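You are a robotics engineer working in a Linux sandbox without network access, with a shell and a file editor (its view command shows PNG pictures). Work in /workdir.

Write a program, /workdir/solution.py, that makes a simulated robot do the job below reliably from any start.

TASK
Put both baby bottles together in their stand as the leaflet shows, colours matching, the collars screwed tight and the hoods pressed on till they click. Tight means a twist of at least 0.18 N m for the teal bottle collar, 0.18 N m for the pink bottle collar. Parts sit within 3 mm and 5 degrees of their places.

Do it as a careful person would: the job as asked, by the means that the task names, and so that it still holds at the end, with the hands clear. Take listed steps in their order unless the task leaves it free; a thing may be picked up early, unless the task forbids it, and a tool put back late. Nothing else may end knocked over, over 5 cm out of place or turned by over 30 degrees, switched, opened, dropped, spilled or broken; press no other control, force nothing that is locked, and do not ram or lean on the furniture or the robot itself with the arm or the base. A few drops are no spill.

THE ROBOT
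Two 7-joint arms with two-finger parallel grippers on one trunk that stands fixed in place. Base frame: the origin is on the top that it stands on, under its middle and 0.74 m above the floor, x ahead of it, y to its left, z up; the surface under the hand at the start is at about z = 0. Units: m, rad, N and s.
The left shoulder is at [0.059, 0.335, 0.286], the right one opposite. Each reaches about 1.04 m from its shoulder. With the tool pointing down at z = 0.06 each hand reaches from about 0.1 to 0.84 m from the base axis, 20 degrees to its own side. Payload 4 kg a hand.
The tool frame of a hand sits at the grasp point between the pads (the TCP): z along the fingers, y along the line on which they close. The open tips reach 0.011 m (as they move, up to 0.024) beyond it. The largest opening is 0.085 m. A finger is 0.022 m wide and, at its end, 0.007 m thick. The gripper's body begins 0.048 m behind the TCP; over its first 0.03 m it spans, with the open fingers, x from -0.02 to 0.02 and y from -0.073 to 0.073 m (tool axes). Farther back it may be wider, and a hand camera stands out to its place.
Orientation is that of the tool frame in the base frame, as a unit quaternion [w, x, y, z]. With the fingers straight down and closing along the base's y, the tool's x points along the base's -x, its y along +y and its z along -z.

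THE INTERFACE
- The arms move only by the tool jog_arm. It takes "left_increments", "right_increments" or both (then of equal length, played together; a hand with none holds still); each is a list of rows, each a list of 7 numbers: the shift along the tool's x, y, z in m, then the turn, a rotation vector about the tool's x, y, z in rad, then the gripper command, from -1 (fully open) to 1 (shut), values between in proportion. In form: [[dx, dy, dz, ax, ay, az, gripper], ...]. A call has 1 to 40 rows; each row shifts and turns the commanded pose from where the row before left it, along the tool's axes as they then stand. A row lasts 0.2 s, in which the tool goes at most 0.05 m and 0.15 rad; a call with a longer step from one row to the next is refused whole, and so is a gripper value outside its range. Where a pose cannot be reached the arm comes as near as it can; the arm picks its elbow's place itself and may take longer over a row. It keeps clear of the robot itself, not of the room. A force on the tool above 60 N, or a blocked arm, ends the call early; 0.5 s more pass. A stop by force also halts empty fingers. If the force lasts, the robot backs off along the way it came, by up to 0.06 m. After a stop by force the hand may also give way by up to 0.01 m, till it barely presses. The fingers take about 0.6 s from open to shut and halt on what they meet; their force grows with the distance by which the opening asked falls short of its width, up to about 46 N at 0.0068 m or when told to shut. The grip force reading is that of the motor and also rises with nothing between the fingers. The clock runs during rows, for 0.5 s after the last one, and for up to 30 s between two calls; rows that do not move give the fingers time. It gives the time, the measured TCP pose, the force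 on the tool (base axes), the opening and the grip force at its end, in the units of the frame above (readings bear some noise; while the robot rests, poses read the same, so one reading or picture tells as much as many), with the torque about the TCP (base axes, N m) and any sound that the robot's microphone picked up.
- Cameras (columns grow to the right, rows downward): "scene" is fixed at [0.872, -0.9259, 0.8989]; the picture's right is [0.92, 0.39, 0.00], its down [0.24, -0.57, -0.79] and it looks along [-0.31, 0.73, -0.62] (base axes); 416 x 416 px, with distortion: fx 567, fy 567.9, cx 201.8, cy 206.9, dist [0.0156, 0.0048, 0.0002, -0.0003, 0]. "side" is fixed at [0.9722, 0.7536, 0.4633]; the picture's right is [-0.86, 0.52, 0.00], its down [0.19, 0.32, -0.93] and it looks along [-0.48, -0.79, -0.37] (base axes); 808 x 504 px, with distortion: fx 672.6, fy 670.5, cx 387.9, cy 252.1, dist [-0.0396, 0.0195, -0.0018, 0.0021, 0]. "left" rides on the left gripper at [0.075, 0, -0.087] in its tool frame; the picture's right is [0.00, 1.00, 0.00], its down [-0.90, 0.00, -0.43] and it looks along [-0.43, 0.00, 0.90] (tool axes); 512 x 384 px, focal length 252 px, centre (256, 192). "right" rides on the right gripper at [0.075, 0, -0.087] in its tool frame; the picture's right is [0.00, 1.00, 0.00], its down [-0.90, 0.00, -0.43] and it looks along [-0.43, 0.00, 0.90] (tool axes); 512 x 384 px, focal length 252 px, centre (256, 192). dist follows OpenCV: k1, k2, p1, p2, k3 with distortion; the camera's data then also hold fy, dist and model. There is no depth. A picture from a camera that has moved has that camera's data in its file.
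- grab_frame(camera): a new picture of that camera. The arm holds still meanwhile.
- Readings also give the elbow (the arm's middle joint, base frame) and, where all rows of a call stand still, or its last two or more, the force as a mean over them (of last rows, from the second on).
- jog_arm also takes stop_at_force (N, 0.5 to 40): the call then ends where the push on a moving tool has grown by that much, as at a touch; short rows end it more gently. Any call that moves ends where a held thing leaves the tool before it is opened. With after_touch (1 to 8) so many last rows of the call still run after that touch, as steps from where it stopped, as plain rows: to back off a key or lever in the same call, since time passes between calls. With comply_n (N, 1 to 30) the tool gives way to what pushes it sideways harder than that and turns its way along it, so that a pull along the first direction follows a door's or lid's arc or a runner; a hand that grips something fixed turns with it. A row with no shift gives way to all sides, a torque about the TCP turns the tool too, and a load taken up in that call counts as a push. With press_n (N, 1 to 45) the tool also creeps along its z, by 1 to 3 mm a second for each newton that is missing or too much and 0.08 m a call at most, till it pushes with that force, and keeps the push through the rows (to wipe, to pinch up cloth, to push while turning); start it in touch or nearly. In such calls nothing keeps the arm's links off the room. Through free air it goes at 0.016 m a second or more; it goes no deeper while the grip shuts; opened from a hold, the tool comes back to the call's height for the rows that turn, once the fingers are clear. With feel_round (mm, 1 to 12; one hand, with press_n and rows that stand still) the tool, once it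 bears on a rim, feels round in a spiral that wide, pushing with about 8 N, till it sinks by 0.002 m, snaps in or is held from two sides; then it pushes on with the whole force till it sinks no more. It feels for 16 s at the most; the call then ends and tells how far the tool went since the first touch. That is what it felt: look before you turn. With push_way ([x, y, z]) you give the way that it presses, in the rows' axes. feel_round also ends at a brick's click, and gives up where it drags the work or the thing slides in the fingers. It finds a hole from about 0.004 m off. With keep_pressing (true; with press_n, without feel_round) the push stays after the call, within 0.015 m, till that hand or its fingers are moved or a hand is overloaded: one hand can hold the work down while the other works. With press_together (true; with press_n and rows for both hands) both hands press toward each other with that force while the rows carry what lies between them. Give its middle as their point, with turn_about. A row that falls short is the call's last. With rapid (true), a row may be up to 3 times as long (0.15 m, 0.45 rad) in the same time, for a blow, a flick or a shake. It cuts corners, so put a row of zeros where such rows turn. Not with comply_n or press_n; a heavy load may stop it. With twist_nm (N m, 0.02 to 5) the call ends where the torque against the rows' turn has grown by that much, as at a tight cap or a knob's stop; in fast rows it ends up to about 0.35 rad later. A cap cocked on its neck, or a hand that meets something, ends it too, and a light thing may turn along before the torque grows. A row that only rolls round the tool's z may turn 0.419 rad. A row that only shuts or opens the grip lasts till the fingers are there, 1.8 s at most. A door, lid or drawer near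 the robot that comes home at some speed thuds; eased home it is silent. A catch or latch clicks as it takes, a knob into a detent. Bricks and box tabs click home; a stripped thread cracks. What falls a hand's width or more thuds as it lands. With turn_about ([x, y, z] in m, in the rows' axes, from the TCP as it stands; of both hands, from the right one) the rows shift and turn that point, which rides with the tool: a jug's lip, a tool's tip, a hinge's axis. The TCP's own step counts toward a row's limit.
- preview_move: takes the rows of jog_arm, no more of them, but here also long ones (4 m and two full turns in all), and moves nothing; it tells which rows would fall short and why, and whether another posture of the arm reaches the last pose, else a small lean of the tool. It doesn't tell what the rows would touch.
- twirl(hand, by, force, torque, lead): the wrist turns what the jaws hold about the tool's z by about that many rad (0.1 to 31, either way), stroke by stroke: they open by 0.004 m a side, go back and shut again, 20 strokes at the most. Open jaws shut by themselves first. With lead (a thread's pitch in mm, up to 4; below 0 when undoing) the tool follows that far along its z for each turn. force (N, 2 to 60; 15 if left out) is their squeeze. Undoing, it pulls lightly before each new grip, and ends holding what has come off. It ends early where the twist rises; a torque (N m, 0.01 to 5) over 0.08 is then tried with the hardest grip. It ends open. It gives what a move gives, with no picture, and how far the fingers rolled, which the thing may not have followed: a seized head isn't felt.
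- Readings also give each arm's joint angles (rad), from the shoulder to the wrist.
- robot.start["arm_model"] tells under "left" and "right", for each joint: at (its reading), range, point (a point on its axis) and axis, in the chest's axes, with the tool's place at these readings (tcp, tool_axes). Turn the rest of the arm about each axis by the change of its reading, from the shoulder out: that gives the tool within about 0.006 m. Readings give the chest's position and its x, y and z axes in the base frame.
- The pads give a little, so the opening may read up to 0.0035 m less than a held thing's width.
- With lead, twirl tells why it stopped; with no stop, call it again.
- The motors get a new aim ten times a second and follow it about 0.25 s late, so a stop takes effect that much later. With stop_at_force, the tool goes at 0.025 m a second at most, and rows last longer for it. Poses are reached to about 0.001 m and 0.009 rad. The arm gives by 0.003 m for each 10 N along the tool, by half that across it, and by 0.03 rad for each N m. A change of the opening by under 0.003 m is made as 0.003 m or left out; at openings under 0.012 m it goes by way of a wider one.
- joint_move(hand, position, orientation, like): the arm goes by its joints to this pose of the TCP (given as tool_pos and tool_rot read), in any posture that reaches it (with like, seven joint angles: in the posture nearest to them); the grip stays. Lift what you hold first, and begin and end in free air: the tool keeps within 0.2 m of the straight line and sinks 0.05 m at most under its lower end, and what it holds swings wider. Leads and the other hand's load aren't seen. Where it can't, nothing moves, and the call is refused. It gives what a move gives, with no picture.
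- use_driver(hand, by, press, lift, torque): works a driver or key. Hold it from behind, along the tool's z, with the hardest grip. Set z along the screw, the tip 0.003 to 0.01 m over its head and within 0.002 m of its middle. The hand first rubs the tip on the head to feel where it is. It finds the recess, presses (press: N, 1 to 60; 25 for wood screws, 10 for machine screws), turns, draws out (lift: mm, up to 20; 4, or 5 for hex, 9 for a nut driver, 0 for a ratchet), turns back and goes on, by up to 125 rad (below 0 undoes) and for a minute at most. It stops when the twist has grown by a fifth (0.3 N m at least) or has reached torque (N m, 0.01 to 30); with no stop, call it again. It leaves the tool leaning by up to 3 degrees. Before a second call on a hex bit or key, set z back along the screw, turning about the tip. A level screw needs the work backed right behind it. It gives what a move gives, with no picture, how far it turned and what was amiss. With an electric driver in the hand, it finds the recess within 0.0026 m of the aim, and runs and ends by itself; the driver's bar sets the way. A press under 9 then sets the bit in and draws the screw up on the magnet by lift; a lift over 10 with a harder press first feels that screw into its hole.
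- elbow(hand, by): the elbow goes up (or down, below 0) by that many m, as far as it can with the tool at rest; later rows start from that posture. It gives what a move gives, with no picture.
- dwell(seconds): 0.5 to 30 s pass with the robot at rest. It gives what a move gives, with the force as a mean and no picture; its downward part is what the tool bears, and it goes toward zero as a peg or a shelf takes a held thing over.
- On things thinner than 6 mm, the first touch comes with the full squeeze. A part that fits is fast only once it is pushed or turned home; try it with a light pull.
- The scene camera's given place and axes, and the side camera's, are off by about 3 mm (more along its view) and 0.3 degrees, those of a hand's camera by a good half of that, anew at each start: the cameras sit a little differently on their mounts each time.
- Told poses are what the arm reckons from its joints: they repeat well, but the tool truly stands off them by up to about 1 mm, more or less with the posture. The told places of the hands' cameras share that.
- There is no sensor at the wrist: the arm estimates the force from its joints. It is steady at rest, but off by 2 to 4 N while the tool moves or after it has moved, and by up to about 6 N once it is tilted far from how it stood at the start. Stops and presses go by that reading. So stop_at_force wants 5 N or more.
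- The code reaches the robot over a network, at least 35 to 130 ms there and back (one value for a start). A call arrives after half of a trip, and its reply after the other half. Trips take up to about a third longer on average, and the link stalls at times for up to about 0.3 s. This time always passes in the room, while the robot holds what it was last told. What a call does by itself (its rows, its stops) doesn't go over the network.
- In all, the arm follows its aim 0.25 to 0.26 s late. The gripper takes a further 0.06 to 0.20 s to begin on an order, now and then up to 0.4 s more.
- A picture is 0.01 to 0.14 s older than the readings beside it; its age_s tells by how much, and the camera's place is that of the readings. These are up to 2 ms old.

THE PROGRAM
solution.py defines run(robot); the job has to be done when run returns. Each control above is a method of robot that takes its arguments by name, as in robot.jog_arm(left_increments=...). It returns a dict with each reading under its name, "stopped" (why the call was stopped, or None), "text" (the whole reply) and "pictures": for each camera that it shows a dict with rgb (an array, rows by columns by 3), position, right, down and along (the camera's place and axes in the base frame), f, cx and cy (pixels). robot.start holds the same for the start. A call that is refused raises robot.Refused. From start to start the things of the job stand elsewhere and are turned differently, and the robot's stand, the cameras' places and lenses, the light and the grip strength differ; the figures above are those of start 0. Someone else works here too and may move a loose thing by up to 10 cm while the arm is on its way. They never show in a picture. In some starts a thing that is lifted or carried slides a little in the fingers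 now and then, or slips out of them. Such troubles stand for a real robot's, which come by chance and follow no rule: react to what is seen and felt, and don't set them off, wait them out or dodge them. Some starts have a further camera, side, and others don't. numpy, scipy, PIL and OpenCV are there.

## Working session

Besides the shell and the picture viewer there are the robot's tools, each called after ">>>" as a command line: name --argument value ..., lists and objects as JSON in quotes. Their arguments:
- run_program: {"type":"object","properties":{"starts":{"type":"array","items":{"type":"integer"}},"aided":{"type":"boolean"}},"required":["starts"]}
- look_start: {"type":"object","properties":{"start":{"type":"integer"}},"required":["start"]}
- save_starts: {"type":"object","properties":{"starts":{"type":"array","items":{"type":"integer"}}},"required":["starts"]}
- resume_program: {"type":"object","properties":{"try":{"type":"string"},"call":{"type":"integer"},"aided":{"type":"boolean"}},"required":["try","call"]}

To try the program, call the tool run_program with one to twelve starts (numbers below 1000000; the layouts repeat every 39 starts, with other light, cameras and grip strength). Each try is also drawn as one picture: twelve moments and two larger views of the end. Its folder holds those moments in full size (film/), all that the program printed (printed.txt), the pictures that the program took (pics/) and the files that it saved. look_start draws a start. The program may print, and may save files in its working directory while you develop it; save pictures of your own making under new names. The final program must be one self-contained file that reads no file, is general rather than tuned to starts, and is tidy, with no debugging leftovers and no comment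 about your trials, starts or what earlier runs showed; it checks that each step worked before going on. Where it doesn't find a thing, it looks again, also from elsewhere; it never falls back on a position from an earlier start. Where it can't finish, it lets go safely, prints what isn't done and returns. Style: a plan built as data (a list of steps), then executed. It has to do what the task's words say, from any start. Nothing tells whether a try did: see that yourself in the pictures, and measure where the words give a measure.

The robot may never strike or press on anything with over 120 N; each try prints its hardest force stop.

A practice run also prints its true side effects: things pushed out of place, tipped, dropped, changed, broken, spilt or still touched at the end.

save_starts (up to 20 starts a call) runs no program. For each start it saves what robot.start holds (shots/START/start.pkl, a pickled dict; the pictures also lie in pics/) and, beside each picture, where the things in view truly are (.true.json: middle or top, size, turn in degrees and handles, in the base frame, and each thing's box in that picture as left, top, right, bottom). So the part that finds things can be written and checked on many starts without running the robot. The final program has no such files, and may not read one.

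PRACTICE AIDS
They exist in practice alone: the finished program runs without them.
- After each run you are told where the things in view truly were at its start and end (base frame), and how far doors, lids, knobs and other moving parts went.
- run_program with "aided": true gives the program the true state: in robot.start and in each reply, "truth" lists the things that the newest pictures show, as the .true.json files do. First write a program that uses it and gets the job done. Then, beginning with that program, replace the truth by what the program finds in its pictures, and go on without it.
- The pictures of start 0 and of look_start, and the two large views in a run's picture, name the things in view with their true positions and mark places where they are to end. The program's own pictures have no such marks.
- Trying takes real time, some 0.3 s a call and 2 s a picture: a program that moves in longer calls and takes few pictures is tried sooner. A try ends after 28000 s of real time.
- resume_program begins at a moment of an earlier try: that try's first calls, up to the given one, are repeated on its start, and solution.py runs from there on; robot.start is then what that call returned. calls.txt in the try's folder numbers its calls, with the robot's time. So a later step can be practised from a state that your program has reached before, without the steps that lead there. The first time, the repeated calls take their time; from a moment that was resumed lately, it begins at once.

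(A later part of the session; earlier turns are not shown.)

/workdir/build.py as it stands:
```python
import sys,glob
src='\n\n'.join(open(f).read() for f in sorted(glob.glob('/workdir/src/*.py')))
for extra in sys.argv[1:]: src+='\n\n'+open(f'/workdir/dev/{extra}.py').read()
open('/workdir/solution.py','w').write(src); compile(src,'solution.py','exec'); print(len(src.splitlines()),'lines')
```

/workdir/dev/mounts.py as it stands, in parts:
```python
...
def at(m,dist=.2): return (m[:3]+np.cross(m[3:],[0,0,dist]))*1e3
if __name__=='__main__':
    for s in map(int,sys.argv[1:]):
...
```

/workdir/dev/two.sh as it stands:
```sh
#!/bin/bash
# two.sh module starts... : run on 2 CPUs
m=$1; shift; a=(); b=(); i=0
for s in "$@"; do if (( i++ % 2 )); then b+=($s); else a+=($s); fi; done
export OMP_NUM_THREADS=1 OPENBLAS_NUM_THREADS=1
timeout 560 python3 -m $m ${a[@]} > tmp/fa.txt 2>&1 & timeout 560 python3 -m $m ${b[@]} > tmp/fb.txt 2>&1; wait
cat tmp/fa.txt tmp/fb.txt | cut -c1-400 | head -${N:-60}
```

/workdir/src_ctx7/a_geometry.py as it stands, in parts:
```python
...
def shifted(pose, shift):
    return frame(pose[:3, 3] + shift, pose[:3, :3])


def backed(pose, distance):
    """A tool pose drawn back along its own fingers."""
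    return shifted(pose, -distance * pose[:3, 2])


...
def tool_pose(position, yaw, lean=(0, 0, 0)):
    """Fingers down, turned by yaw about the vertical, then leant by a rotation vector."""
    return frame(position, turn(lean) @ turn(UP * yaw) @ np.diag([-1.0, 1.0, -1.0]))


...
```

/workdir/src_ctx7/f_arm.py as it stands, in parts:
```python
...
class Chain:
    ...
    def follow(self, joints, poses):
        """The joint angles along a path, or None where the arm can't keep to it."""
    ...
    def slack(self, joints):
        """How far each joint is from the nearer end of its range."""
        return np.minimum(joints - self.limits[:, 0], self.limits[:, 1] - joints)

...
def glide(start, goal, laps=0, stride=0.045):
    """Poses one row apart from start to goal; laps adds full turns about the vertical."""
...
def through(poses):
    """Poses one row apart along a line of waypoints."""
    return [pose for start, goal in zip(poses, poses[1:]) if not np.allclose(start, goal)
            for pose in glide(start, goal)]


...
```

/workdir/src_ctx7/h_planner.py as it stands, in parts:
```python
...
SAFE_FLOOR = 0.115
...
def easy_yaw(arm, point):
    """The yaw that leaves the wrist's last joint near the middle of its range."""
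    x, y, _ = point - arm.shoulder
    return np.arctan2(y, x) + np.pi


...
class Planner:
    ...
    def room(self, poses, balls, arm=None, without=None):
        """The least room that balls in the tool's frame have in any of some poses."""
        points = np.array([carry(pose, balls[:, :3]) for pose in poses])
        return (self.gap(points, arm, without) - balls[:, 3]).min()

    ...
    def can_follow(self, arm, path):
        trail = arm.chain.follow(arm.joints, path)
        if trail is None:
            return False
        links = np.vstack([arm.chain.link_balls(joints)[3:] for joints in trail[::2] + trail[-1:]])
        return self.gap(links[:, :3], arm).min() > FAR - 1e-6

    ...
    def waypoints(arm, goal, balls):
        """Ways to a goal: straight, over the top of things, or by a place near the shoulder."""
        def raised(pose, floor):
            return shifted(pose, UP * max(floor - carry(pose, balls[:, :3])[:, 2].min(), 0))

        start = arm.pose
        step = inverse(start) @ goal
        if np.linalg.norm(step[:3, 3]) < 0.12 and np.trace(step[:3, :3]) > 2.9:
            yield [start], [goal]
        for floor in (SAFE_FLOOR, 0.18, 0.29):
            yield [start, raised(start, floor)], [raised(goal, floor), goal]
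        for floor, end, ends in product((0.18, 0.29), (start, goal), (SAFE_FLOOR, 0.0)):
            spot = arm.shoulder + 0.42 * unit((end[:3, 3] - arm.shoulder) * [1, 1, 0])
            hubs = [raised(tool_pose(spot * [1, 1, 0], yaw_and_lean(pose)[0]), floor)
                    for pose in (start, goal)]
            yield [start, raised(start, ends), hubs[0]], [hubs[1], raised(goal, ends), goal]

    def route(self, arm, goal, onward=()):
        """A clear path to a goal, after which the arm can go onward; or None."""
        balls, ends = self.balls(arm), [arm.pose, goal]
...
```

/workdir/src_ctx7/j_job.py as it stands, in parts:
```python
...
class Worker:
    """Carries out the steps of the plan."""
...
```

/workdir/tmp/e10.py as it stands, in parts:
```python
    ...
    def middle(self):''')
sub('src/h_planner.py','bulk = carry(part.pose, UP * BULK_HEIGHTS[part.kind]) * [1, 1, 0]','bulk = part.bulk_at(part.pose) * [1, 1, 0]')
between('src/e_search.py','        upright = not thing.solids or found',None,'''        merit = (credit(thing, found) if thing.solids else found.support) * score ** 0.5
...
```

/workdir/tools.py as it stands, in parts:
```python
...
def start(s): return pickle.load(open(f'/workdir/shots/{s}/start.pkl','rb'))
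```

>>> run_program --starts '[2062,2064]' --aided true

```text
start 2062: the program ran to its end; ended at 643 s after 388 calls; force stops 0; side effects: none; picture: runs/031_start2062/film.png
truly, at the start (base frame, m): bottle stand middle [0.506, -0.018, 0.015], turned -157.0 degrees; teal baby bottle middle [0.532, -0.18, 0.058], turned -55.0 degrees; bottle vent middle [0.434, -0.336, 0.063], turned 101.0 degrees; bottle nipple middle [0.612, -0.209, 0.03], turned 120.0 degrees; pink baby bottle middle [0.338, 0.186, 0.026], turned -91.0 degrees; bottle vent middle [0.43, 0.276, 0.063], turned 92.0 degrees; bottle nipple middle [0.634, 0.314, 0.03], turned 24.0 degrees; teal bottle collar middle [0.518, -0.27, 0.02], turned 12.0 degrees; teal bottle hood middle [0.639, -0.279, 0.034], turned -160.0 degrees; pink bottle collar middle [0.527, 0.136, 0.02], turned -112.0 degrees; pink bottle hood middle [0.661, 0.243, 0.031], turned 86.0 degrees; left bottle parts board middle [0.508, -0.271, 0.041], turned 101.0 degrees; baby bottle leaflet middle [0.204, 0.008, 0.133], turned 96.0 degrees; right bottle parts board middle [0.517, 0.229, 0.041], turned 92.0 degrees; orange t-shirt middle [0.333, 0.492, 0.033], its own corners (two of the hem, then the upper outer ends) [[0.388, 0.523, 0.006], [0.377, 0.457, 0.006], [0.352, 0.408, 0.008], [0.305, 0.516, 0.005]], the middle of its top edge [0.333, 0.43, 0.031], 21% lying open; small laundry bin middle [0.345, 0.485, 0.038], turned 90.0 degrees
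truly, at the end (base frame, m): bottle stand middle [0.508, -0.018, 0.015], turned -158.0 degrees; teal baby bottle middle [0.559, 0.001, 0.056], turned 103.0 degrees; bottle vent middle [0.559, 0.002, 0.079], turned -52.0 degrees; bottle nipple middle [0.559, 0.002, 0.128], turned -28.0 degrees; pink baby bottle middle [0.456, -0.039, 0.056], turned -98.0 degrees; bottle vent middle [0.457, -0.039, 0.079], turned -136.0 degrees; bottle nipple middle [0.457, -0.039, 0.128], turned 157.0 degrees; teal bottle collar middle [0.559, 0.001, 0.104], turned 14.0 degrees; teal bottle hood middle [0.559, 0.001, 0.133], turned -131.0 degrees; pink bottle collar middle [0.456, -0.039, 0.104], turned -179.0 degrees; pink bottle hood middle [0.456, -0.039, 0.133], turned 89.0 degrees; orange t-shirt middle [0.333, 0.492, 0.033], its own corners (two of the hem, then the upper outer ends) [[0.388, 0.523, 0.006], [0.377, 0.457, 0.006], [0.352, 0.408, 0.008], [0.305, 0.516, 0.005]], the middle of its top edge [0.333, 0.43, 0.031], 21% lying open; small laundry bin middle [0.345, 0.485, 0.038], turned 90.0 degrees; left bottle parts board middle [0.508, -0.271, 0.041], turned 101.0 degrees; right bottle parts board middle [0.517, 0.229, 0.041], turned 92.0 degrees
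done: both bottles are put together

start 2064: the program ran to its end; ended at 591 s after 378 calls; force stops 0; side effects: none; picture: runs/031_start2064/film.png
truly, at the start (base frame, m): bottle stand middle [0.538, -0.037, 0.015], turned 114.0 degrees; teal baby bottle middle [0.508, -0.224, 0.058], turned -83.0 degrees; bottle vent middle [0.435, -0.32, 0.063], turned 90.0 degrees; bottle nipple middle [0.402, -0.262, 0.03], turned -166.0 degrees; pink baby bottle middle [0.416, 0.127, 0.058], turned 139.0 degrees; bottle vent middle [0.43, 0.253, 0.063], turned 98.0 degrees; bottle nipple middle [0.524, 0.313, 0.03], turned 22.0 degrees; teal bottle collar middle [0.603, -0.224, 0.02], turned -88.0 degrees; teal bottle hood middle [0.652, -0.355, 0.031], turned 89.0 degrees; pink bottle collar middle [0.516, 0.23, 0.02], turned -167.0 degrees; pink bottle hood middle [0.639, 0.241, 0.034], turned -164.0 degrees; left bottle parts board middle [0.52, -0.27, 0.041], turned 90.0 degrees; baby bottle leaflet middle [0.209, -0.026, 0.133], turned 87.0 degrees; right bottle parts board middle [0.521, 0.215, 0.041], turned 98.0 degrees
truly, at the end (base frame, m): bottle stand middle [0.54, -0.037, 0.015], turned 113.0 degrees; teal baby bottle middle [0.561, -0.088, 0.056], turned 73.0 degrees; bottle vent middle [0.562, -0.088, 0.079], turned -84.0 degrees; bottle nipple middle [0.562, -0.087, 0.128], turned 86.0 degrees; pink baby bottle middle [0.518, 0.013, 0.056], turned -55.0 degrees; bottle vent middle [0.518, 0.013, 0.079], turned -109.0 degrees; bottle nipple middle [0.518, 0.013, 0.128], turned 156.0 degrees; teal bottle collar middle [0.561, -0.088, 0.104], turned -120.0 degrees; teal bottle hood middle [0.561, -0.088, 0.133],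 turned 122.0 degrees; pink bottle collar middle [0.518, 0.013, 0.104], turned 156.0 degrees; pink bottle hood middle [0.518, 0.013, 0.133], turned 168.0 degrees; orange t-shirt middle [0.333, 0.492, 0.033], its own corners (two of the hem, then the upper outer ends) [[0.388, 0.523, 0.006], [0.377, 0.457, 0.006], [0.352, 0.408, 0.008], [0.305, 0.516, 0.005]], the middle of its top edge [0.333, 0.43, 0.031], 21% lying open; small laundry bin middle [0.345, 0.485, 0.038], turned 90.0 degrees; left bottle parts board middle [0.52, -0.27, 0.041], turned 90.0 degrees; right bottle parts board middle [0.521, 0.215, 0.041], turned 98.0 degrees
done: both bottles are put together
```

```bash
cd /workdir && tail -1 runs/031_start2062/log.txt && tail -1 runs/031_start2064/log.txt && cat > solution.py <<'E'
import pickle
def run(robot):
    s={k:v for k,v in robot.start.items() if k!='pictures'}
    pickle.dump(s,open('state.pkl','wb'))
    print({k:v for k,v in s.items() if 'tool' in k or 'joint' in k or 'grip' in k})
E
```

```text
 642.5 #388 END cpu 33 mem 301
 590.6 #378 END cpu 30 mem 301
```

>>> resume_program --try "030_start2062" --call 41 --aided true

```text
start 2062: the program ran to its end; ended at 81 s after 0 calls; force stops 0; side effects: pink bottle is still touched; picture: runs/032_start2062/film.png
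truly, at the start (base frame, m): bottle stand middle [0.506, -0.018, 0.015], turned -157.0 degrees; teal baby bottle middle [0.532, -0.18, 0.058], turned -55.0 degrees; bottle vent middle [0.434, -0.336, 0.063], turned 101.0 degrees; bottle nipple middle [0.612, -0.209, 0.03], turned 120.0 degrees; pink baby bottle middle [0.338, 0.186, 0.026], turned -91.0 degrees; bottle vent middle [0.43, 0.276, 0.063], turned 92.0 degrees; bottle nipple middle [0.634, 0.314, 0.03], turned 24.0 degrees; teal bottle collar middle [0.518, -0.27, 0.02], turned 12.0 degrees; teal bottle hood middle [0.639, -0.279, 0.034], turned -160.0 degrees; pink bottle collar middle [0.527, 0.136, 0.02], turned -112.0 degrees; pink bottle hood middle [0.661, 0.243, 0.031], turned 86.0 degrees; left bottle parts board middle [0.508, -0.271, 0.041], turned 101.0 degrees; baby bottle leaflet middle [0.204, 0.008, 0.133], turned 96.0 degrees; right bottle parts board middle [0.517, 0.229, 0.041], turned 92.0 degrees; orange t-shirt middle [0.333, 0.492, 0.033], its own corners (two of the hem, then the upper outer ends) [[0.388, 0.523, 0.006], [0.377, 0.457, 0.006], [0.352, 0.408, 0.008], [0.305, 0.516, 0.005]], the middle of its top edge [0.333, 0.43, 0.031], 21% lying open; small laundry bin middle [0.345, 0.485, 0.038], turned 90.0 degrees
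truly, at the end (base frame, m): bottle stand middle [0.506, -0.018, 0.015], turned -157.0 degrees; teal baby bottle middle [0.532, -0.18, 0.058], turned -55.0 degrees; bottle vent middle [0.434, -0.336, 0.063], turned 101.0 degrees; bottle nipple middle [0.612, -0.209, 0.03], turned 120.0 degrees; pink baby bottle middle [0.398, 0.056, 0.163], turned 105.0 degrees; bottle vent middle [0.43, 0.276, 0.063], turned 92.0 degrees; bottle nipple middle [0.634, 0.314, 0.03], turned 24.0 degrees; teal bottle collar middle [0.518, -0.27, 0.02], turned 12.0 degrees; teal bottle hood middle [0.639, -0.279, 0.034], turned -160.0 degrees; pink bottle collar middle [0.527, 0.136, 0.02], turned -112.0 degrees; pink bottle hood middle [0.661, 0.243, 0.031], turned 86.0 degrees; right bottle parts board middle [0.517, 0.229, 0.041], turned 92.0 degrees; baby bottle leaflet middle [0.204, 0.008, 0.133], turned 96.0 degrees; small laundry bin middle [0.345, 0.485, 0.038], turned 90.0 degrees; orange t-shirt middle [0.333, 0.492, 0.033], its own corners (two of the hem, then the upper outer ends) [[0.388, 0.523, 0.006], [0.377, 0.457, 0.006], [0.352, 0.408, 0.008], [0.305, 0.516, 0.005]], the middle of its top edge [0.333, 0.43, 0.031], 21% lying open; left bottle parts board middle [0.508, -0.271, 0.041], turned 101.0 degrees
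{'left_tool_pos': [0.4715, 0.1673, 0.1492], 'left_tool_rot': [-0.239, -0.271, 0.801, -0.478], 'left_grip_width': 0.072, 'left_joint angles': [0.059, 0.904, 0.478, 1.815, -1.215, 1.642, -2.674], 'right_tool_pos': [0.399, 0.0566, 0.1882], 'right_tool_rot': [0.0, 0.966, 0.257, -0.001], 'right_grip_width': 0.0501, 'right_joint angles': [0.763, 0.593, -0.141, 1.438, 0.087, 1.119, -0.398]}
```

```bash
cd /workdir && python3 build.py && cat > dev/noway.py <<'E'
from dev.lab import *
import pickle
def world(run,state,scene_run):
    st=pk(f'/workdir/runs/{run}/{state}'); 
    class R: start=st
    w=Worker(R); d=pk(f'/workdir/runs/{scene_run}/views.pkl')['views']
    rec=d[11]; sc=w.scene
    for t in [sc.stand,sc.leaflet,*sc.parts.values()]:
        p,s=rec['things'][t.name]
        if p is not None: sc.put(t,p)
    return w
if __name__=='__main__':
    w=world('032_start2062','state.pkl','031_start2062'); P=w.planner; L,R=w.rig.arms
    b=w.scene.parts['bottle','pink']; b.state='held'; L.asked=.072
    w.scene.clutter=(np.array([0,-.7]),np.full((200,280),1,np.float32))
    print(L.chain.limits.T, L.chain.slack(L.joints))
    balls=P.balls(L)
    spots=[np.array([a,.46,.34]) for a in(.44,.3)]
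    for spot,yaw in product(spots,(0,1,-1,2,-2,np.pi)):
        goal=tool_pose(spot,easy_yaw(L,spot)+yaw); out=[]
        ends=[L.pose,goal]; wanted=min(.015,P.room(ends,balls,L)-.002)
        for o,i in P.waypoints(L,goal,balls):
            for across in sorted((glide(o[-1],i[0],n) for n in(0,1,-1)),key=len):
                path=through(o)+across+through(i); tr=L.chain.follow(L.joints,path)
                if tr is None:
                    k=next(k for k in range(1,len(path)+1) if L.chain.follow(L.joints,path[:k]) is None)
                    q=L.chain.follow(L.joints,path[:k-1]); q=q[-1] if q else L.joints
                    out.append(f'j{L.chain.slack(q).argmin()+1}@{k}')
                else: out.append(('L' if not P.can_follow(L,path) else '')+'%.0f'%(1e3*(P.room(path,balls,L)-wanted)))
        print(spot[0],round(yaw,1),'%.0f'%(wanted*1e3),*out[::3],'|',*out[1::3])
E
python3 -m dev.noway
```

```text
2219 lines
[[-3.054 -2.199 -3.054  0.25  -3.054 -2.042 -3.054]
 [ 3.054  2.199  3.054  2.531  3.054  2.042  3.054]] [2.995 1.295 2.576 0.716 1.839 0.4   0.38 ]
0.44 0 12 j7@3 j7@3 j7@3 j7@4 j7@3 j7@8 j7@8 j7@4 j7@3 j7@5 j7@4 | -0 -5 j7@3 j7@4 j7@3 j7@8 j7@8 j7@4 j7@3 j7@5 j7@4
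0.44 1 12 0 -5 j7@3 j7@4 j7@3 j7@8 j7@8 j7@4 j7@3 j7@5 j7@4 | j7@3 j7@3 j7@3 j7@4 j7@3 j7@8 j7@8 j7@4 j7@3 j7@5 j7@4
0.44 -1 12 j7@3 j7@3 j7@3 j7@4 j7@3 j7@8 j7@8 j7@4 j7@3 j7@5 j7@4 | -1 -5 j7@3 j7@4 j7@3 j7@8 j7@8 j7@4 j7@3 j7@5 j7@4
0.44 2 12 0 -5 j7@3 j7@4 j7@3 j7@8 j7@8 j7@4 j7@3 j7@5 j7@4 | j7@3 j7@3 j7@3 j7@4 j7@3 j7@8 j7@8 j7@4 j7@3 j7@5 j7@4
0.44 -2 12 j7@3 j7@3 j7@3 j7@4 j7@3 j7@8 j7@8 j7@4 j7@3 j7@5 j7@4 | -3 -5 j7@3 j7@4 j7@3 j7@8 j7@8 j7@4 j7@3 j7@5 j7@4
0.44 3.1 12 0 j7@7 j7@3 j7@4 j7@3 j7@8 j7@8 j7@4 j7@3 j7@5 j7@4 | j7@3 j7@3 j7@3 j7@4 j7@3 j7@8 j7@8 j7@4 j7@3 j7@5 j7@4
0.3 0 12 j7@3 j7@3 j7@3 j7@4 j7@3 j7@12 j7@11 j7@4 j7@3 j7@6 j7@6 | -4 -5 j7@3 j7@4 j7@3 0 -2 j7@4 j7@3 j7@6 j7@6
0.3 1 12 -2 -5 j7@3 j7@4 j7@3 0 -2 j7@4 j7@3 j7@6 j7@6 | j7@3 j7@3 j7@3 j7@4 j7@3 j7@12 j7@11 j7@4 j7@3 j7@6 j7@6
0.3 -1 12 j7@4 j7@3 j7@3 j7@4 j7@3 j7@12 j7@11 j7@4 j7@3 j7@6 j7@6 | -5 -5 j7@3 j7@4 j7@3 0 -2 j7@4 j7@3 j7@6 j7@6
0.3 2 12 -0 -5 j7@3 j7@4 j7@3 0 -2 j7@4 j7@3 j7@6 j7@6 | j7@3 j7@3 j7@3 j7@4 j7@3 j7@12 j7@11 j7@4 j7@3 j7@6 j7@6
0.3 -2 12 j7@4 j7@3 j7@3 j7@4 j7@3 j7@12 j7@11 j7@4 j7@3 j7@6 j7@6 | -7 -5 j7@3 j7@4 j7@3 0 -2 j7@4 j7@3 j7@6 j7@6
0.3 3.1 12 j7@7 j7@6 j7@3 j7@4 j7@3 j7@15 j7@14 j7@4 j7@3 j7@6 j7@6 | j7@3 j7@3 j7@3 j7@4 j7@3 j7@11 j7@11 j7@4 j7@3 j7@6 j7@6
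```

```bash
cd /workdir && python3 - <<'E'
from dev.ed import sub
sub('src/h_planner.py','''        """Ways to a goal: straight, over the top of things, or by a place near the shoulder."""''',
'''        """Ways to a goal: straight, over things, by the shoulder, or first out of a tight spot."""''')
sub('src/h_planner.py','''            yield [start, raised(start, ends), hubs[0]], [hubs[1], raised(goal, ends), goal]
''','''            yield [start, raised(start, ends), hubs[0]], [hubs[1], raised(goal, ends), goal]
        for away in (backed(start, 0.08), shifted(start, [0, 0.1 * arm.outward, 0.02])):
            yield [start, away, raised(away, SAFE_FLOOR)], [raised(goal, SAFE_FLOOR), goal]
''')
E
awk 'length>100{print FILENAME": "FNR}' src/*.py; python3 -m dev.noway | cut -c1-170 | tail -12; time dev/two.sh dev.fake 0 9 11 28 34 4
```

```text
0.44 0 12 j7@3 j7@3 j7@3 j7@4 j7@3 j7@8 j7@8 j7@4 j7@3 j7@5 j7@4 j7@4 j7@6 | -0 -5 j7@3 j7@4 j7@3 j7@8 j7@8 j7@4 j7@3 j7@5 j7@4 8 -2
0.44 1 12 0 -5 j7@3 j7@4 j7@3 j7@8 j7@8 j7@4 j7@3 j7@5 j7@4 8 -2 | j7@3 j7@3 j7@3 j7@4 j7@3 j7@8 j7@8 j7@4 j7@3 j7@5 j7@4 j7@4 j7@6
0.44 -1 12 j7@3 j7@3 j7@3 j7@4 j7@3 j7@8 j7@8 j7@4 j7@3 j7@5 j7@4 j7@4 j7@6 | -1 -5 j7@3 j7@4 j7@3 j7@8 j7@8 j7@4 j7@3 j7@5 j7@4 8 -2
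0.44 2 12 0 -5 j7@3 j7@4 j7@3 j7@8 j7@8 j7@4 j7@3 j7@5 j7@4 8 -2 | j7@3 j7@3 j7@3 j7@4 j7@3 j7@8 j7@8 j7@4 j7@3 j7@5 j7@4 j7@4 j6@5
0.44 -2 12 j7@3 j7@3 j7@3 j7@4 j7@3 j7@8 j7@8 j7@4 j7@3 j7@5 j7@4 j7@4 j7@6 | -3 -5 j7@3 j7@4 j7@3 j7@8 j7@8 j7@4 j7@3 j7@5 j7@4 8 -2
0.44 3.1 12 0 j7@7 j7@3 j7@4 j7@3 j7@8 j7@8 j7@4 j7@3 j7@5 j7@4 8 -2 | j7@3 j7@3 j7@3 j7@4 j7@3 j7@8 j7@8 j7@4 j7@3 j7@5 j7@4 j7@4 j6@5
0.3 0 12 j7@3 j7@3 j7@3 j7@4 j7@3 j7@12 j7@11 j7@4 j7@3 j7@6 j7@6 j7@4 j7@6 | -4 -5 j7@3 j7@4 j7@3 0 -2 j7@4 j7@3 j7@6 j7@6 8 -2
0.3 1 12 -2 -5 j7@3 j7@4 j7@3 0 -2 j7@4 j7@3 j7@6 j7@6 8 -2 | j7@3 j7@3 j7@3 j7@4 j7@3 j7@12 j7@11 j7@4 j7@3 j7@6 j7@6 j7@4 j7@6
0.3 -1 12 j7@4 j7@3 j7@3 j7@4 j7@3 j7@12 j7@11 j7@4 j7@3 j7@6 j7@6 j7@4 j7@6 | -5 -5 j7@3 j7@4 j7@3 0 -2 j7@4 j7@3 j7@6 j7@6 8 -2
0.3 2 12 -0 -5 j7@3 j7@4 j7@3 0 -2 j7@4 j7@3 j7@6 j7@6 8 -2 | j7@3 j7@3 j7@3 j7@4 j7@3 j7@12 j7@11 j7@4 j7@3 j7@6 j7@6 j7@4 j7@6
0.3 -2 12 j7@4 j7@3 j7@3 j7@4 j7@3 j7@12 j7@11 j7@4 j7@3 j7@6 j7@6 j7@5 j7@7 | -7 -5 j7@3 j7@4 j7@3 0 -2 j7@4 j7@3 j7@6 j7@6 8 -2
0.3 3.1 12 j7@7 j7@6 j7@3 j7@4 j7@3 j7@15 j7@14 j7@4 j7@3 j7@6 j7@6 j7@8 j7@10 | j7@3 j7@3 j7@3 j7@4 j7@3 j7@11 j7@11 j7@4 j7@3 j7@6 j7@6 j7@4 j7@6
0 t385 cpu17 
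11 t398 cpu19 tnipple:l sl24 ln6 op20; phood:l sl36 ln23 op20
34 t420 cpu18 pbottle:l sl90 ln4 op20; HANDOVER sl0 hz0.0 ln46/44
9 t401 cpu17 pbottle:l sl90 ln2 op20; HANDOVER sl0 hz0.0 ln46/44
28 t380 cpu20 tbottle:r sl56 ln6 op20; bottle hz0.1 m0.15
4 t382 cpu17 pbottle:l sl56 ln5 op20; bottle hz0.2 m0.15
real	0m54.234s
user	1m45.009s
sys	0m0.213s
```

>>> run_program --starts '[3051,3056,3059,3063,3071,3046,3070,3053,3074,3045]' --aided false

```text
start 3051: the program ran to its end; ended at 655 s after 401 calls; force stops 0; side effects: none; picture: runs/033_start3051/film.png
truly, at the start (base frame, m): bottle stand middle [0.516, 0.01, 0.015], turned 168.0 degrees; teal baby bottle middle [0.417, -0.176, 0.058], turned -16.0 degrees; bottle vent middle [0.435, -0.312, 0.063], turned 91.0 degrees; bottle nipple middle [0.584, -0.356, 0.03], turned -10.0 degrees; pink baby bottle middle [0.351, 0.066, 0.026], turned -26.0 degrees; bottle vent middle [0.42, 0.277, 0.063], turned 91.0 degrees; bottle nipple middle [0.5, 0.319, 0.03], turned 67.0 degrees; teal bottle collar middle [0.592, -0.173, 0.02], turned 116.0 degrees; teal bottle hood middle [0.524, -0.285, 0.034], turned 114.0 degrees; pink bottle collar middle [0.645, 0.145, 0.016], turned 8.0 degrees; pink bottle hood middle [0.634, 0.294, 0.034], turned -165.0 degrees; left bottle parts board middle [0.519, -0.26, 0.041], turned 91.0 degrees; right bottle parts board middle [0.506, 0.228, 0.041], turned 91.0 degrees; baby bottle leaflet middle [0.218, -0.008, 0.133], turned 96.0 degrees; orange t-shirt middle [0.333, 0.492, 0.033], its own corners (two of the hem, then the upper outer ends) [[0.388, 0.523, 0.006], [0.377, 0.457, 0.006], [0.352, 0.408, 0.008], [0.305, 0.516, 0.005]], the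 middle of its top edge [0.333, 0.43, 0.031], 21% lying open; small laundry bin middle [0.345, 0.485, 0.038], turned 90.0 degrees
truly, at the end (base frame, m): bottle stand middle [0.521, 0.012, 0.015], turned 165.0 degrees; teal baby bottle middle [0.574, -0.003, 0.056], turned -78.0 degrees; bottle vent middle [0.575, -0.003, 0.079], turned 28.0 degrees; bottle nipple middle [0.575, -0.003, 0.128], turned -82.0 degrees; pink baby bottle middle [0.467, 0.025, 0.056], turned -158.0 degrees; bottle vent middle [0.467, 0.025, 0.079], turned -147.0 degrees; bottle nipple middle [0.468, 0.025, 0.128], turned 176.0 degrees; teal bottle collar middle [0.574, -0.003, 0.104], turned -152.0 degrees; teal bottle hood middle [0.574, -0.003, 0.133], turned 133.0 degrees; pink bottle collar middle [0.467, 0.025, 0.104], turned -62.0 degrees; pink bottle hood middle [0.467, 0.025, 0.133], turned 149.0 degrees; orange t-shirt middle [0.333, 0.492, 0.033], its own corners (two of the hem, then the upper outer ends) [[0.388, 0.523, 0.006], [0.377, 0.457, 0.006], [0.352, 0.408, 0.008], [0.305, 0.516, 0.005]], the middle of its top edge [0.333, 0.43, 0.031], 21% lying open; small laundry bin middle [0.345, 0.485, 0.038], turned 90.0 degrees; left bottle parts board middle [0.519, -0.26, 0.041], turned 91.0 degrees; right bottle parts board middle [0.506, 0.228, 0.041], turned 91.0 degrees
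done: both bottles are put together

start 3056: the program ran to its end; ended at 713 s after 403 calls; force stops 0; side effects: none; picture: runs/033_start3056/film.png
truly, at the start (base frame, m): bottle stand middle [0.462, -0.025, 0.015], turned -2.0 degrees; teal baby bottle middle [0.422, -0.251, 0.058], turned -115.0 degrees; bottle vent middle [0.435, -0.32, 0.063], turned 90.0 degrees; bottle nipple middle [0.661, -0.209, 0.027], turned 67.0 degrees; pink baby bottle middle [0.549, 0.4, 0.026], turned 177.0 degrees; bottle vent middle [0.468, 0.297, 0.063], turned 82.0 degrees; bottle nipple middle [0.633, 0.139, 0.03], turned -162.0 degrees; teal bottle collar middle [0.636, -0.375, 0.017], turned 46.0 degrees; teal bottle hood middle [0.449, -0.16, 0.032], turned -9.0 degrees; pink bottle collar middle [0.647, 0.334, 0.017], turned -92.0 degrees; pink bottle hood middle [0.526, 0.143, 0.034], turned -158.0 degrees; right bottle parts board middle [0.545, 0.236, 0.041], turned 82.0 degrees; left bottle parts board middle [0.52, -0.27, 0.041], turned 90.0 degrees; baby bottle leaflet middle [0.214, 0.028, 0.133], turned 89.0 degrees; small laundry bin middle [0.345, 0.485, 0.038], turned 90.0 degrees; orange t-shirt middle [0.333, 0.492, 0.033], its own corners (two of the hem, then the upper outer ends) [[0.388, 0.523, 0.006], [0.377, 0.457, 0.006], [0.352, 0.408, 0.008], [0.305, 0.516, 0.005]], the middle of its top edge [0.333, 0.43, 0.031], 21% lying open
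truly, at the end (base frame, m): bottle stand middle [0.461, -0.027, 0.015], turned -5.0 degrees; teal baby bottle middle [0.407, -0.022, 0.056], turned 13.0 degrees; bottle vent middle [0.407, -0.021, 0.079], turned -52.0 degrees; bottle nipple middle [0.407, -0.021, 0.128], turned -101.0 degrees; pink baby bottle middle [0.516, -0.032, 0.056], turned 99.0 degrees; bottle vent middle [0.516, -0.032, 0.079], turned -163.0 degrees; bottle nipple middle [0.516, -0.032, 0.128], turned -34.0 degrees; teal bottle collar middle [0.407, -0.022, 0.104], turned 119.0 degrees; teal bottle hood middle [0.407, -0.022, 0.133], turned -7.0 degrees; pink bottle collar middle [0.516, -0.032, 0.104], turned 113.0 degrees; pink bottle hood middle [0.516, -0.032, 0.133], turned -178.0 degrees; orange t-shirt middle [0.333, 0.492, 0.033], its own corners (two of the hem, then the upper outer ends) [[0.388, 0.523, 0.006], [0.377, 0.457, 0.006], [0.352, 0.408, 0.008], [0.305, 0.516, 0.005]], the middle of its top edge [0.333, 0.43, 0.031], 21% lying open; small laundry bin middle [0.345, 0.485, 0.038], turned 90.0 degrees; left bottle parts board middle [0.52, -0.27, 0.041], turned 90.0 degrees; right bottle parts board middle [0.545, 0.236, 0.041], turned 82.0 degrees
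setback: the pink bottle has slid in the fingers
done: both bottles are put together

start 3059: the program ran to its end; ended at 701 s after 401 calls; force stops 0; side effects: none; picture: runs/033_start3059/film.png
truly, at the start (base frame, m): bottle stand middle [0.506, 0.034, 0.015], turned -22.0 degrees; teal baby bottle middle [0.414, -0.231, 0.058], turned -90.0 degrees; bottle vent middle [0.434, -0.296, 0.063], turned 91.0 degrees; bottle nipple middle [0.44, -0.154, 0.03], turned 36.0 degrees; pink baby bottle middle [0.408, 0.111, 0.026], turned -24.0 degrees; bottle vent middle [0.448, 0.341, 0.063], turned 82.0 degrees; bottle nipple middle [0.518, 0.352, 0.03], turned 171.0 degrees; teal bottle collar middle [0.566, -0.158, 0.02], turned 171.0 degrees; teal bottle hood middle [0.665, -0.304, 0.031], turned -140.0 degrees; pink bottle collar middle [0.518, 0.181, 0.02], turned -70.0 degrees; pink bottle hood middle [0.635, 0.346, 0.034], turned 0.0 degrees; right bottle parts board middle [0.526, 0.28, 0.041], turned 82.0 degrees; left bottle parts board middle [0.518, -0.244, 0.041], turned 91.0 degrees; baby bottle leaflet middle [0.217, 0.034, 0.133], turned 83.0 degrees; orange t-shirt middle [0.333, 0.542, 0.033], its own corners (two of the hem, then the upper outer ends) [[0.388, 0.573, 0.006], [0.377, 0.507, 0.006], [0.352, 0.458, 0.008], [0.305, 0.566, 0.005]], the middle of its top edge [0.333, 0.48, 0.031], 21% lying open; small laundry bin middle [0.345, 0.535, 0.038], turned 90.0 degrees
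truly, at the end (base frame, m): bottle stand middle [0.508, 0.029, 0.015], turned -23.0 degrees; teal baby bottle middle [0.457, 0.05, 0.056], turned 156.0 degrees; bottle vent middle [0.458, 0.051, 0.079], turned -74.0 degrees; bottle nipple middle [0.458, 0.051, 0.128], turned -157.0 degrees; pink baby bottle middle [0.558, 0.007, 0.056], turned -160.0 degrees; bottle vent middle [0.558, 0.007, 0.079], turned -156.0 degrees; bottle nipple middle [0.558, 0.006, 0.128], turned -57.0 degrees; teal bottle collar middle [0.457, 0.05, 0.104], turned 175.0 degrees; teal bottle hood middle [0.457, 0.05, 0.133], turned -105.0 degrees; pink bottle collar middle [0.558, 0.007, 0.104], turned -107.0 degrees; pink bottle hood middle [0.558, 0.007, 0.133], turned -26.0 degrees; orange t-shirt middle [0.333, 0.542, 0.033], its own corners (two of the hem, then the upper outer ends) [[0.388, 0.573, 0.006], [0.377, 0.507, 0.006], [0.352, 0.458, 0.008], [0.305, 0.566, 0.005]], the middle of its top edge [0.333, 0.48, 0.031], 21% lying open; small laundry bin middle [0.345, 0.535, 0.038], turned 90.0 degrees; right bottle parts board middle [0.526, 0.28, 0.041], turned 82.0 degrees; left bottle parts board middle [0.518, -0.244, 0.041], turned 91.0 degrees
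setback: the pink bottle has slid in the fingers
done: both bottles are put together

start 3063: the program ran to its end; ended at 748 s after 436 calls; force stops 0; side effects: none; picture: runs/033_start3063/film.png
truly, at the start (base frame, m): bottle stand middle [0.555, -0.031, 0.015], turned 153.0 degrees; teal baby bottle middle [0.314, -0.211, 0.026], turned -81.0 degrees; bottle vent middle [0.435, -0.32, 0.063], turned 90.0 degrees; bottle nipple middle [0.662, -0.284, 0.027], turned 161.0 degrees; pink baby bottle middle [0.511, 0.134, 0.058], turned -114.0 degrees; bottle vent middle [0.442, 0.233, 0.063], turned 102.0 degrees; bottle nipple middle [0.639, 0.168, 0.03], turned 18.0 degrees; teal bottle collar middle [0.611, -0.2, 0.02], turned -24.0 degrees; teal bottle hood middle [0.61, -0.383, 0.031], turned -106.0 degrees; pink bottle collar middle [0.54, 0.231, 0.02], turned -80.0 degrees; pink bottle hood middle [0.636, 0.29, 0.034], turned 97.0 degrees; left bottle parts board middle [0.52, -0.27, 0.041], turned 90.0 degrees; right bottle parts board middle [0.536, 0.202, 0.041], turned 102.0 degrees; baby bottle leaflet middle [0.202, -0.027, 0.133], turned 79.0 degrees
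truly, at the end (base frame, m): bottle stand middle [0.559, -0.029, 0.015], turned 152.0 degrees; teal baby bottle middle [0.608, -0.054, 0.056], turned -25.0 degrees; bottle vent middle [0.608, -0.054, 0.079], turned -50.0 degrees; bottle nipple middle [0.609, -0.054, 0.128], turned -4.0 degrees; pink baby bottle middle [0.511, -0.004, 0.056], turned 42.0 degrees; bottle vent middle [0.511, -0.004, 0.079], turned -111.0 degrees; bottle nipple middle [0.511, -0.004, 0.128], turned 162.0 degrees; teal bottle collar middle [0.608, -0.054, 0.104], turned -42.0 degrees; teal bottle hood middle [0.608, -0.054, 0.133], turned 46.0 degrees; pink bottle collar middle [0.511, -0.004, 0.104], turned -123.0 degrees; pink bottle hood middle [0.511, -0.004, 0.133], turned 74.0 degrees; orange t-shirt middle [0.333, 0.492, 0.033], its own corners (two of the hem, then the upper outer ends) [[0.388, 0.523, 0.006], [0.377, 0.457, 0.006], [0.352, 0.408, 0.008], [0.305, 0.516, 0.005]], the middle of its top edge [0.333, 0.43, 0.031], 21% lying open; small laundry bin middle [0.345, 0.485, 0.038], turned 90.0 degrees; left bottle parts board middle [0.52, -0.27, 0.041], turned 90.0 degrees; right bottle parts board middle [0.536, 0.202, 0.041], turned 102.0 degrees
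setback: the teal hood slipped out of the fingers
done: both bottles are put together

start 3071: the program ran to its end; ended at 786 s after 467 calls; force stops 0; side effects: none; picture: runs/033_start3071/film.png
truly, at the start (base frame, m): bottle stand middle [0.484, -0.115, 0.015], turned 156.0 degrees; teal baby bottle middle [0.319, -0.215, 0.026], turned -91.0 degrees; bottle vent middle [0.435, -0.37, 0.063], turned 90.0 degrees; bottle nipple middle [0.665, -0.235, 0.026], turned 155.0 degrees; pink baby bottle middle [0.651, 0.116, 0.058], turned 22.0 degrees; bottle vent middle [0.442, 0.236, 0.063], turned 93.0 degrees; bottle nipple middle [0.643, 0.266, 0.03], turned 27.0 degrees; teal bottle collar middle [0.533, -0.299, 0.02], turned -161.0 degrees; teal bottle hood middle [0.662, -0.349, 0.032], turned -73.0 degrees; pink bottle collar middle [0.528, 0.126, 0.02], turned -114.0 degrees; pink bottle hood middle [0.437, 0.093, 0.034], turned -74.0 degrees; left bottle parts board middle [0.52, -0.32, 0.041], turned 90.0 degrees; right bottle parts board middle [0.53, 0.191, 0.041], turned 93.0 degrees; baby bottle leaflet middle [0.235, 0.007, 0.133], turned 98.0 degrees; small laundry bin middle [0.345, 0.435, 0.038], turned 90.0 degrees; orange t-shirt middle [0.333, 0.442, 0.033], its own corners (two of the hem, then the upper outer ends) [[0.388, 0.473, 0.006], [0.377, 0.407, 0.006], [0.352, 0.358, 0.008], [0.305, 0.466, 0.005]], the middle of its top edge [0.333, 0.38, 0.031], 21% lying open
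truly, at the end (base frame, m): bottle stand middle [0.488, -0.115, 0.015], turned 155.0 degrees; teal baby bottle middle [0.537, -0.138, 0.056], turned -18.0 degrees; bottle vent middle [0.537, -0.138, 0.079], turned -76.0 degrees; bottle nipple middle [0.537, -0.138, 0.128], turned -27.0 degrees; pink baby bottle middle [0.439, -0.092, 0.056], turned -145.0 degrees; bottle vent middle [0.438, -0.092, 0.079], turned -135.0 degrees; bottle nipple middle [0.438, -0.092, 0.128], turned 154.0 degrees; teal bottle collar middle [0.537, -0.138, 0.104], turned -174.0 degrees; teal bottle hood middle [0.537, -0.138, 0.133], turned -60.0 degrees; pink bottle collar middle [0.439, -0.092, 0.104], turned -153.0 degrees; pink bottle hood middle [0.439, -0.092, 0.133], turned -90.0 degrees; orange t-shirt middle [0.333, 0.442, 0.033], its own corners (two of the hem, then the upper outer ends) [[0.388, 0.473, 0.006], [0.377, 0.407, 0.006], [0.352, 0.358, 0.008], [0.305, 0.466, 0.005]], the middle of its top edge [0.333, 0.38, 0.031], 21% lying open; small laundry bin middle [0.345, 0.435, 0.038], turned 90.0 degrees; left bottle parts board middle [0.52, -0.32, 0.041], turned 90.0 degrees; right bottle parts board middle [0.53, 0.191, 0.041], turned 93.0 degrees
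setback: the pink bottle slipped out of the fingers
setback: the pink bottle slipped out of the fingers
done: both bottles are put together

start 3046: the program ran to its end; ended at 731 s after 440 calls; force stops 0; side effects: none; picture: runs/033_start3046/film.png
truly, at the start (base frame, m): bottle stand middle [0.462, -0.126, 0.015], turned 80.0 degrees; teal baby bottle middle [0.51, -0.431, 0.058], turned -172.0 degrees; bottle vent middle [0.444, -0.428, 0.063], turned 95.0 degrees; bottle nipple middle [0.617, -0.477, 0.026], turned 103.0 degrees; pink baby bottle middle [0.339, 0.066, 0.044], turned 27.0 degrees; bottle vent middle [0.444, 0.179, 0.063], turned 91.0 degrees; bottle nipple middle [0.537, 0.209, 0.03], turned -132.0 degrees; teal bottle collar middle [0.576, -0.283, 0.02], turned -31.0 degrees; teal bottle hood middle [0.396, -0.343, 0.034], turned 163.0 degrees; pink bottle collar middle [0.557, 0.036, 0.02], turned 80.0 degrees; pink bottle hood middle [0.652, 0.239, 0.03], turned 82.0 degrees; right bottle parts board middle [0.53, 0.131, 0.041], turned 91.0 degrees; left bottle parts board middle [0.524, -0.37, 0.041], turned 95.0 degrees; small laundry bin middle [0.345, 0.385, 0.038], turned 90.0 degrees; orange t-shirt middle [0.333, 0.392, 0.033], its own corners (two of the hem, then the upper outer ends) [[0.388, 0.423, 0.006], [0.377, 0.357, 0.006], [0.352, 0.308, 0.008], [0.305, 0.416, 0.005]], the middle of its top edge [0.333, 0.33, 0.031], 21% lying open; baby bottle leaflet middle [0.218, -0.036, 0.133], turned 92.0 degrees
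truly, at the end (base frame, m): bottle stand middle [0.464, -0.125, 0.015], turned 76.0 degrees; teal baby bottle middle [0.451, -0.179, 0.056], turned 120.0 degrees; bottle vent middle [0.451, -0.18, 0.079], turned 25.0 degrees; bottle nipple middle [0.451, -0.18, 0.128], turned 105.0 degrees; pink baby bottle middle [0.478, -0.072, 0.056], turned -85.0 degrees; bottle vent middle [0.478, -0.072, 0.079], turned -158.0 degrees; bottle nipple middle [0.478, -0.072, 0.128], turned 7.0 degrees; teal bottle collar middle [0.451, -0.179, 0.104], turned 58.0 degrees; teal bottle hood middle [0.451, -0.179, 0.133], turned -167.0 degrees; pink bottle collar middle [0.478, -0.072, 0.104], turned 55.0 degrees; pink bottle hood middle [0.478, -0.072, 0.133], turned 53.0 degrees; orange t-shirt middle [0.333, 0.392, 0.033], its own corners (two of the hem, then the upper outer ends) [[0.388, 0.423, 0.006], [0.377, 0.357, 0.006], [0.352, 0.308, 0.008], [0.305, 0.416, 0.005]], the middle of its top edge [0.333, 0.33, 0.031], 21% lying open; small laundry bin middle [0.345, 0.385, 0.038], turned 90.0 degrees; left bottle parts board middle [0.524, -0.37, 0.041], turned 95.0 degrees
setback: the pink vent slipped out of the fingers
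setback: stopped in row 6 (right hand): the held thing left the tool; the commanded pose is now the measured one
done: both bottles are put together

start 3070: the program ran to its end; ended at 684 s after 411 calls; force stops 0; side effects: none; picture: runs/033_start3070/film.png
truly, at the start (base frame, m): bottle stand middle [0.414, 0.009, 0.015], turned 109.0 degrees; teal baby bottle middle [0.295, -0.161, 0.049], turned 117.0 degrees; bottle vent middle [0.385, -0.27, 0.063], turned 90.0 degrees; bottle nipple middle [0.457, -0.316, 0.03], turned 158.0 degrees; pink baby bottle middle [0.536, 0.25, 0.058], turned 7.0 degrees; bottle vent middle [0.399, 0.319, 0.063], turned 91.0 degrees; bottle nipple middle [0.604, 0.187, 0.03], turned -164.0 degrees; teal bottle collar middle [0.48, -0.175, 0.02], turned 90.0 degrees; teal bottle hood middle [0.567, -0.186, 0.034], turned -143.0 degrees; pink bottle collar middle [0.518, 0.173, 0.02], turned -81.0 degrees; pink bottle hood middle [0.601, 0.34, 0.034], turned -40.0 degrees; left bottle parts board middle [0.47, -0.22, 0.041], turned 90.0 degrees; right bottle parts board middle [0.485, 0.27, 0.041], turned 91.0 degrees; baby bottle leaflet middle [0.185, -0.019, 0.133], turned 88.0 degrees; small laundry bin middle [0.295, 0.535, 0.038], turned 90.0 degrees; orange t-shirt middle [0.283, 0.542, 0.033], its own corners (two of the hem, then the upper outer ends) [[0.338, 0.573, 0.006], [0.327, 0.507, 0.006], [0.302, 0.458, 0.008], [0.255, 0.566, 0.005]], the middle of its top edge [0.283, 0.48, 0.031], 21% lying open
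truly, at the end (base frame, m): bottle stand middle [0.417, 0.007, 0.015], turned 109.0 degrees; teal baby bottle middle [0.436, -0.046, 0.056], turned -99.0 degrees; bottle vent middle [0.436, -0.046, 0.079], turned -78.0 degrees; bottle nipple middle [0.435, -0.046, 0.128], turned 16.0 degrees; pink baby bottle middle [0.401, 0.058, 0.056], turned 128.0 degrees; bottle vent middle [0.401, 0.058, 0.079], turned 56.0 degrees; bottle nipple middle [0.4, 0.058, 0.128], turned -48.0 degrees; teal bottle collar middle [0.436, -0.046, 0.104], turned 60.0 degrees; teal bottle hood middle [0.436, -0.046, 0.133], turned -123.0 degrees; pink bottle collar middle [0.401, 0.058, 0.104], turned -152.0 degrees; pink bottle hood middle [0.401, 0.058, 0.133], turned -92.0 degrees; orange t-shirt middle [0.283, 0.542, 0.033], its own corners (two of the hem, then the upper outer ends) [[0.338, 0.573, 0.006], [0.327, 0.507, 0.006], [0.302, 0.458, 0.008], [0.255, 0.566, 0.005]], the middle of its top edge [0.283, 0.48, 0.031], 21% lying open; small laundry bin middle [0.295, 0.535, 0.038], turned 90.0 degrees; right bottle parts board middle [0.485, 0.27, 0.041], turned 91.0 degrees; left bottle parts board middle [0.47, -0.22, 0.041], turned 90.0 degrees
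setback: the pink vent slipped out of the fingers
done: both bottles are put together

start 3053: the program ran to its end; ended at 620 s after 380 calls; force stops 0; side effects: none; picture: runs/033_start3053/film.png
truly, at the start (base frame, m): bottle stand middle [0.519, -0.004, 0.015], turned -153.0 degrees; teal baby bottle middle [0.31, -0.019, 0.058], turned 53.0 degrees; bottle vent middle [0.208, -0.096, 0.063], turned 39.0 degrees; bottle nipple middle [0.21, -0.194, 0.028], turned -100.0 degrees; pink baby bottle middle [0.672, 0.256, 0.058], turned 5.0 degrees; bottle vent middle [0.625, 0.311, 0.063], turned 45.0 degrees; bottle nipple middle [0.665, 0.124, 0.03], turned -113.0 degrees; teal bottle collar middle [0.41, -0.163, 0.02], turned 48.0 degrees; teal bottle hood middle [0.358, -0.249, 0.034], turned -44.0 degrees; pink bottle collar middle [0.625, 0.177, 0.02], turned 45.0 degrees; pink bottle hood middle [0.817, 0.194, 0.03], turned -89.0 degrees; baby bottle leaflet middle [0.318, 0.295, 0.133], turned 45.0 degrees; left bottle parts board middle [0.3, -0.131, 0.041], turned 39.0 degrees; right bottle parts board middle [0.649, 0.216, 0.041], turned 45.0 degrees
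truly, at the end (base frame, m): bottle stand middle [0.52, -0.005, 0.015], turned -154.0 degrees; teal baby bottle middle [0.57, 0.018, 0.056], turned -171.0 degrees; bottle vent middle [0.571, 0.018, 0.079], turned 161.0 degrees; bottle nipple middle [0.571, 0.018, 0.128], turned 161.0 degrees; pink baby bottle middle [0.471, -0.029, 0.056], turned 126.0 degrees; bottle vent middle [0.472, -0.03, 0.079], turned 139.0 degrees; bottle nipple middle [0.472, -0.029, 0.128], turned 10.0 degrees; teal bottle collar middle [0.57, 0.018, 0.104], turned 166.0 degrees; teal bottle hood middle [0.57, 0.018, 0.133], turned -29.0 degrees; pink bottle collar middle [0.471, -0.029, 0.104], turned -25.0 degrees; pink bottle hood middle [0.471, -0.029, 0.133], turned -121.0 degrees; baby bottle leaflet middle [0.318, 0.295, 0.133], turned 45.0 degrees; orange t-shirt middle [0.724, 0.537, 0.033], its own corners (two of the hem, then the upper outer ends) [[0.785, 0.52, 0.006], [0.731, 0.481, 0.006], [0.678, 0.464, 0.008], [0.722, 0.573, 0.005]], the middle of its top edge [0.681, 0.493, 0.031], 21% lying open; small laundry bin middle [0.728, 0.524, 0.038], turned 45.0 degrees; right bottle parts board middle [0.649, 0.216, 0.041], turned 45.0 degrees
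done: both bottles are put together

start 3074: the simulator could not run this start; take another

start 3045: the program ran to its end; ended at 647 s after 375 calls; force stops 0; side effects: none; picture: runs/033_start3045/film.png
truly, at the start (base frame, m): bottle stand middle [0.431, 0.099, 0.015], turned 174.0 degrees; teal baby bottle middle [0.502, -0.163, 0.058], turned 95.0 degrees; bottle vent middle [0.385, -0.182, 0.063], turned 86.0 degrees; bottle nipple middle [0.464, -0.091, 0.03], turned -95.0 degrees; pink baby bottle middle [0.411, 0.271, 0.058], turned 93.0 degrees; bottle vent middle [0.396, 0.365, 0.063], turned 93.0 degrees; bottle nipple middle [0.494, 0.435, 0.026], turned -78.0 degrees; teal bottle collar middle [0.584, -0.069, 0.02], turned 144.0 degrees; teal bottle hood middle [0.611, -0.2, 0.032], turned -114.0 degrees; pink bottle collar middle [0.517, 0.234, 0.02], turned -178.0 degrees; pink bottle hood middle [0.59, 0.295, 0.034], turned -16.0 degrees; right bottle parts board middle [0.484, 0.32, 0.041], turned 93.0 degrees; left bottle parts board middle [0.473, -0.139, 0.041], turned 86.0 degrees; baby bottle leaflet middle [0.176, 0.005, 0.133], turned 86.0 degrees; small laundry bin middle [0.295, 0.585, 0.038], turned 90.0 degrees; orange t-shirt middle [0.283, 0.592, 0.033], its own corners (two of the hem, then the upper outer ends) [[0.338, 0.623, 0.006], [0.327, 0.557, 0.006], [0.302, 0.508, 0.008], [0.255, 0.616, 0.005]], the middle of its top edge [0.283, 0.53, 0.031], 21% lying open
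truly, at the end (base frame, m): bottle stand middle [0.433, 0.098, 0.015], turned 174.0 degrees; teal baby bottle middle [0.489, 0.092, 0.056], turned -67.0 degrees; bottle vent middle [0.489, 0.092, 0.079], turned -90.0 degrees; bottle nipple middle [0.49, 0.092, 0.128], turned 78.0 degrees; pink baby bottle middle [0.378, 0.104, 0.056], turned -124.0 degrees; bottle vent middle [0.378, 0.104, 0.079], turned -154.0 degrees; bottle nipple middle [0.378, 0.104, 0.128], turned 25.0 degrees; teal bottle collar middle [0.489, 0.092, 0.104], turned 121.0 degrees; teal bottle hood middle [0.489, 0.092, 0.133], turned -71.0 degrees; pink bottle collar middle [0.378, 0.104, 0.104], turned 133.0 degrees; pink bottle hood middle [0.378, 0.104, 0.133], turned -46.0 degrees; right bottle parts board middle [0.484, 0.32, 0.041], turned 93.0 degrees; orange t-shirt middle [0.283, 0.592, 0.033], its own corners (two of the hem, then the upper outer ends) [[0.338, 0.623, 0.006], [0.327, 0.557, 0.006], [0.302, 0.508, 0.008], [0.255, 0.616, 0.005]], the middle of its top edge [0.283, 0.53, 0.031], 21% lying open; small laundry bin middle [0.295, 0.585, 0.038], turned 90.0 degrees
done: both bottles are put together
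```

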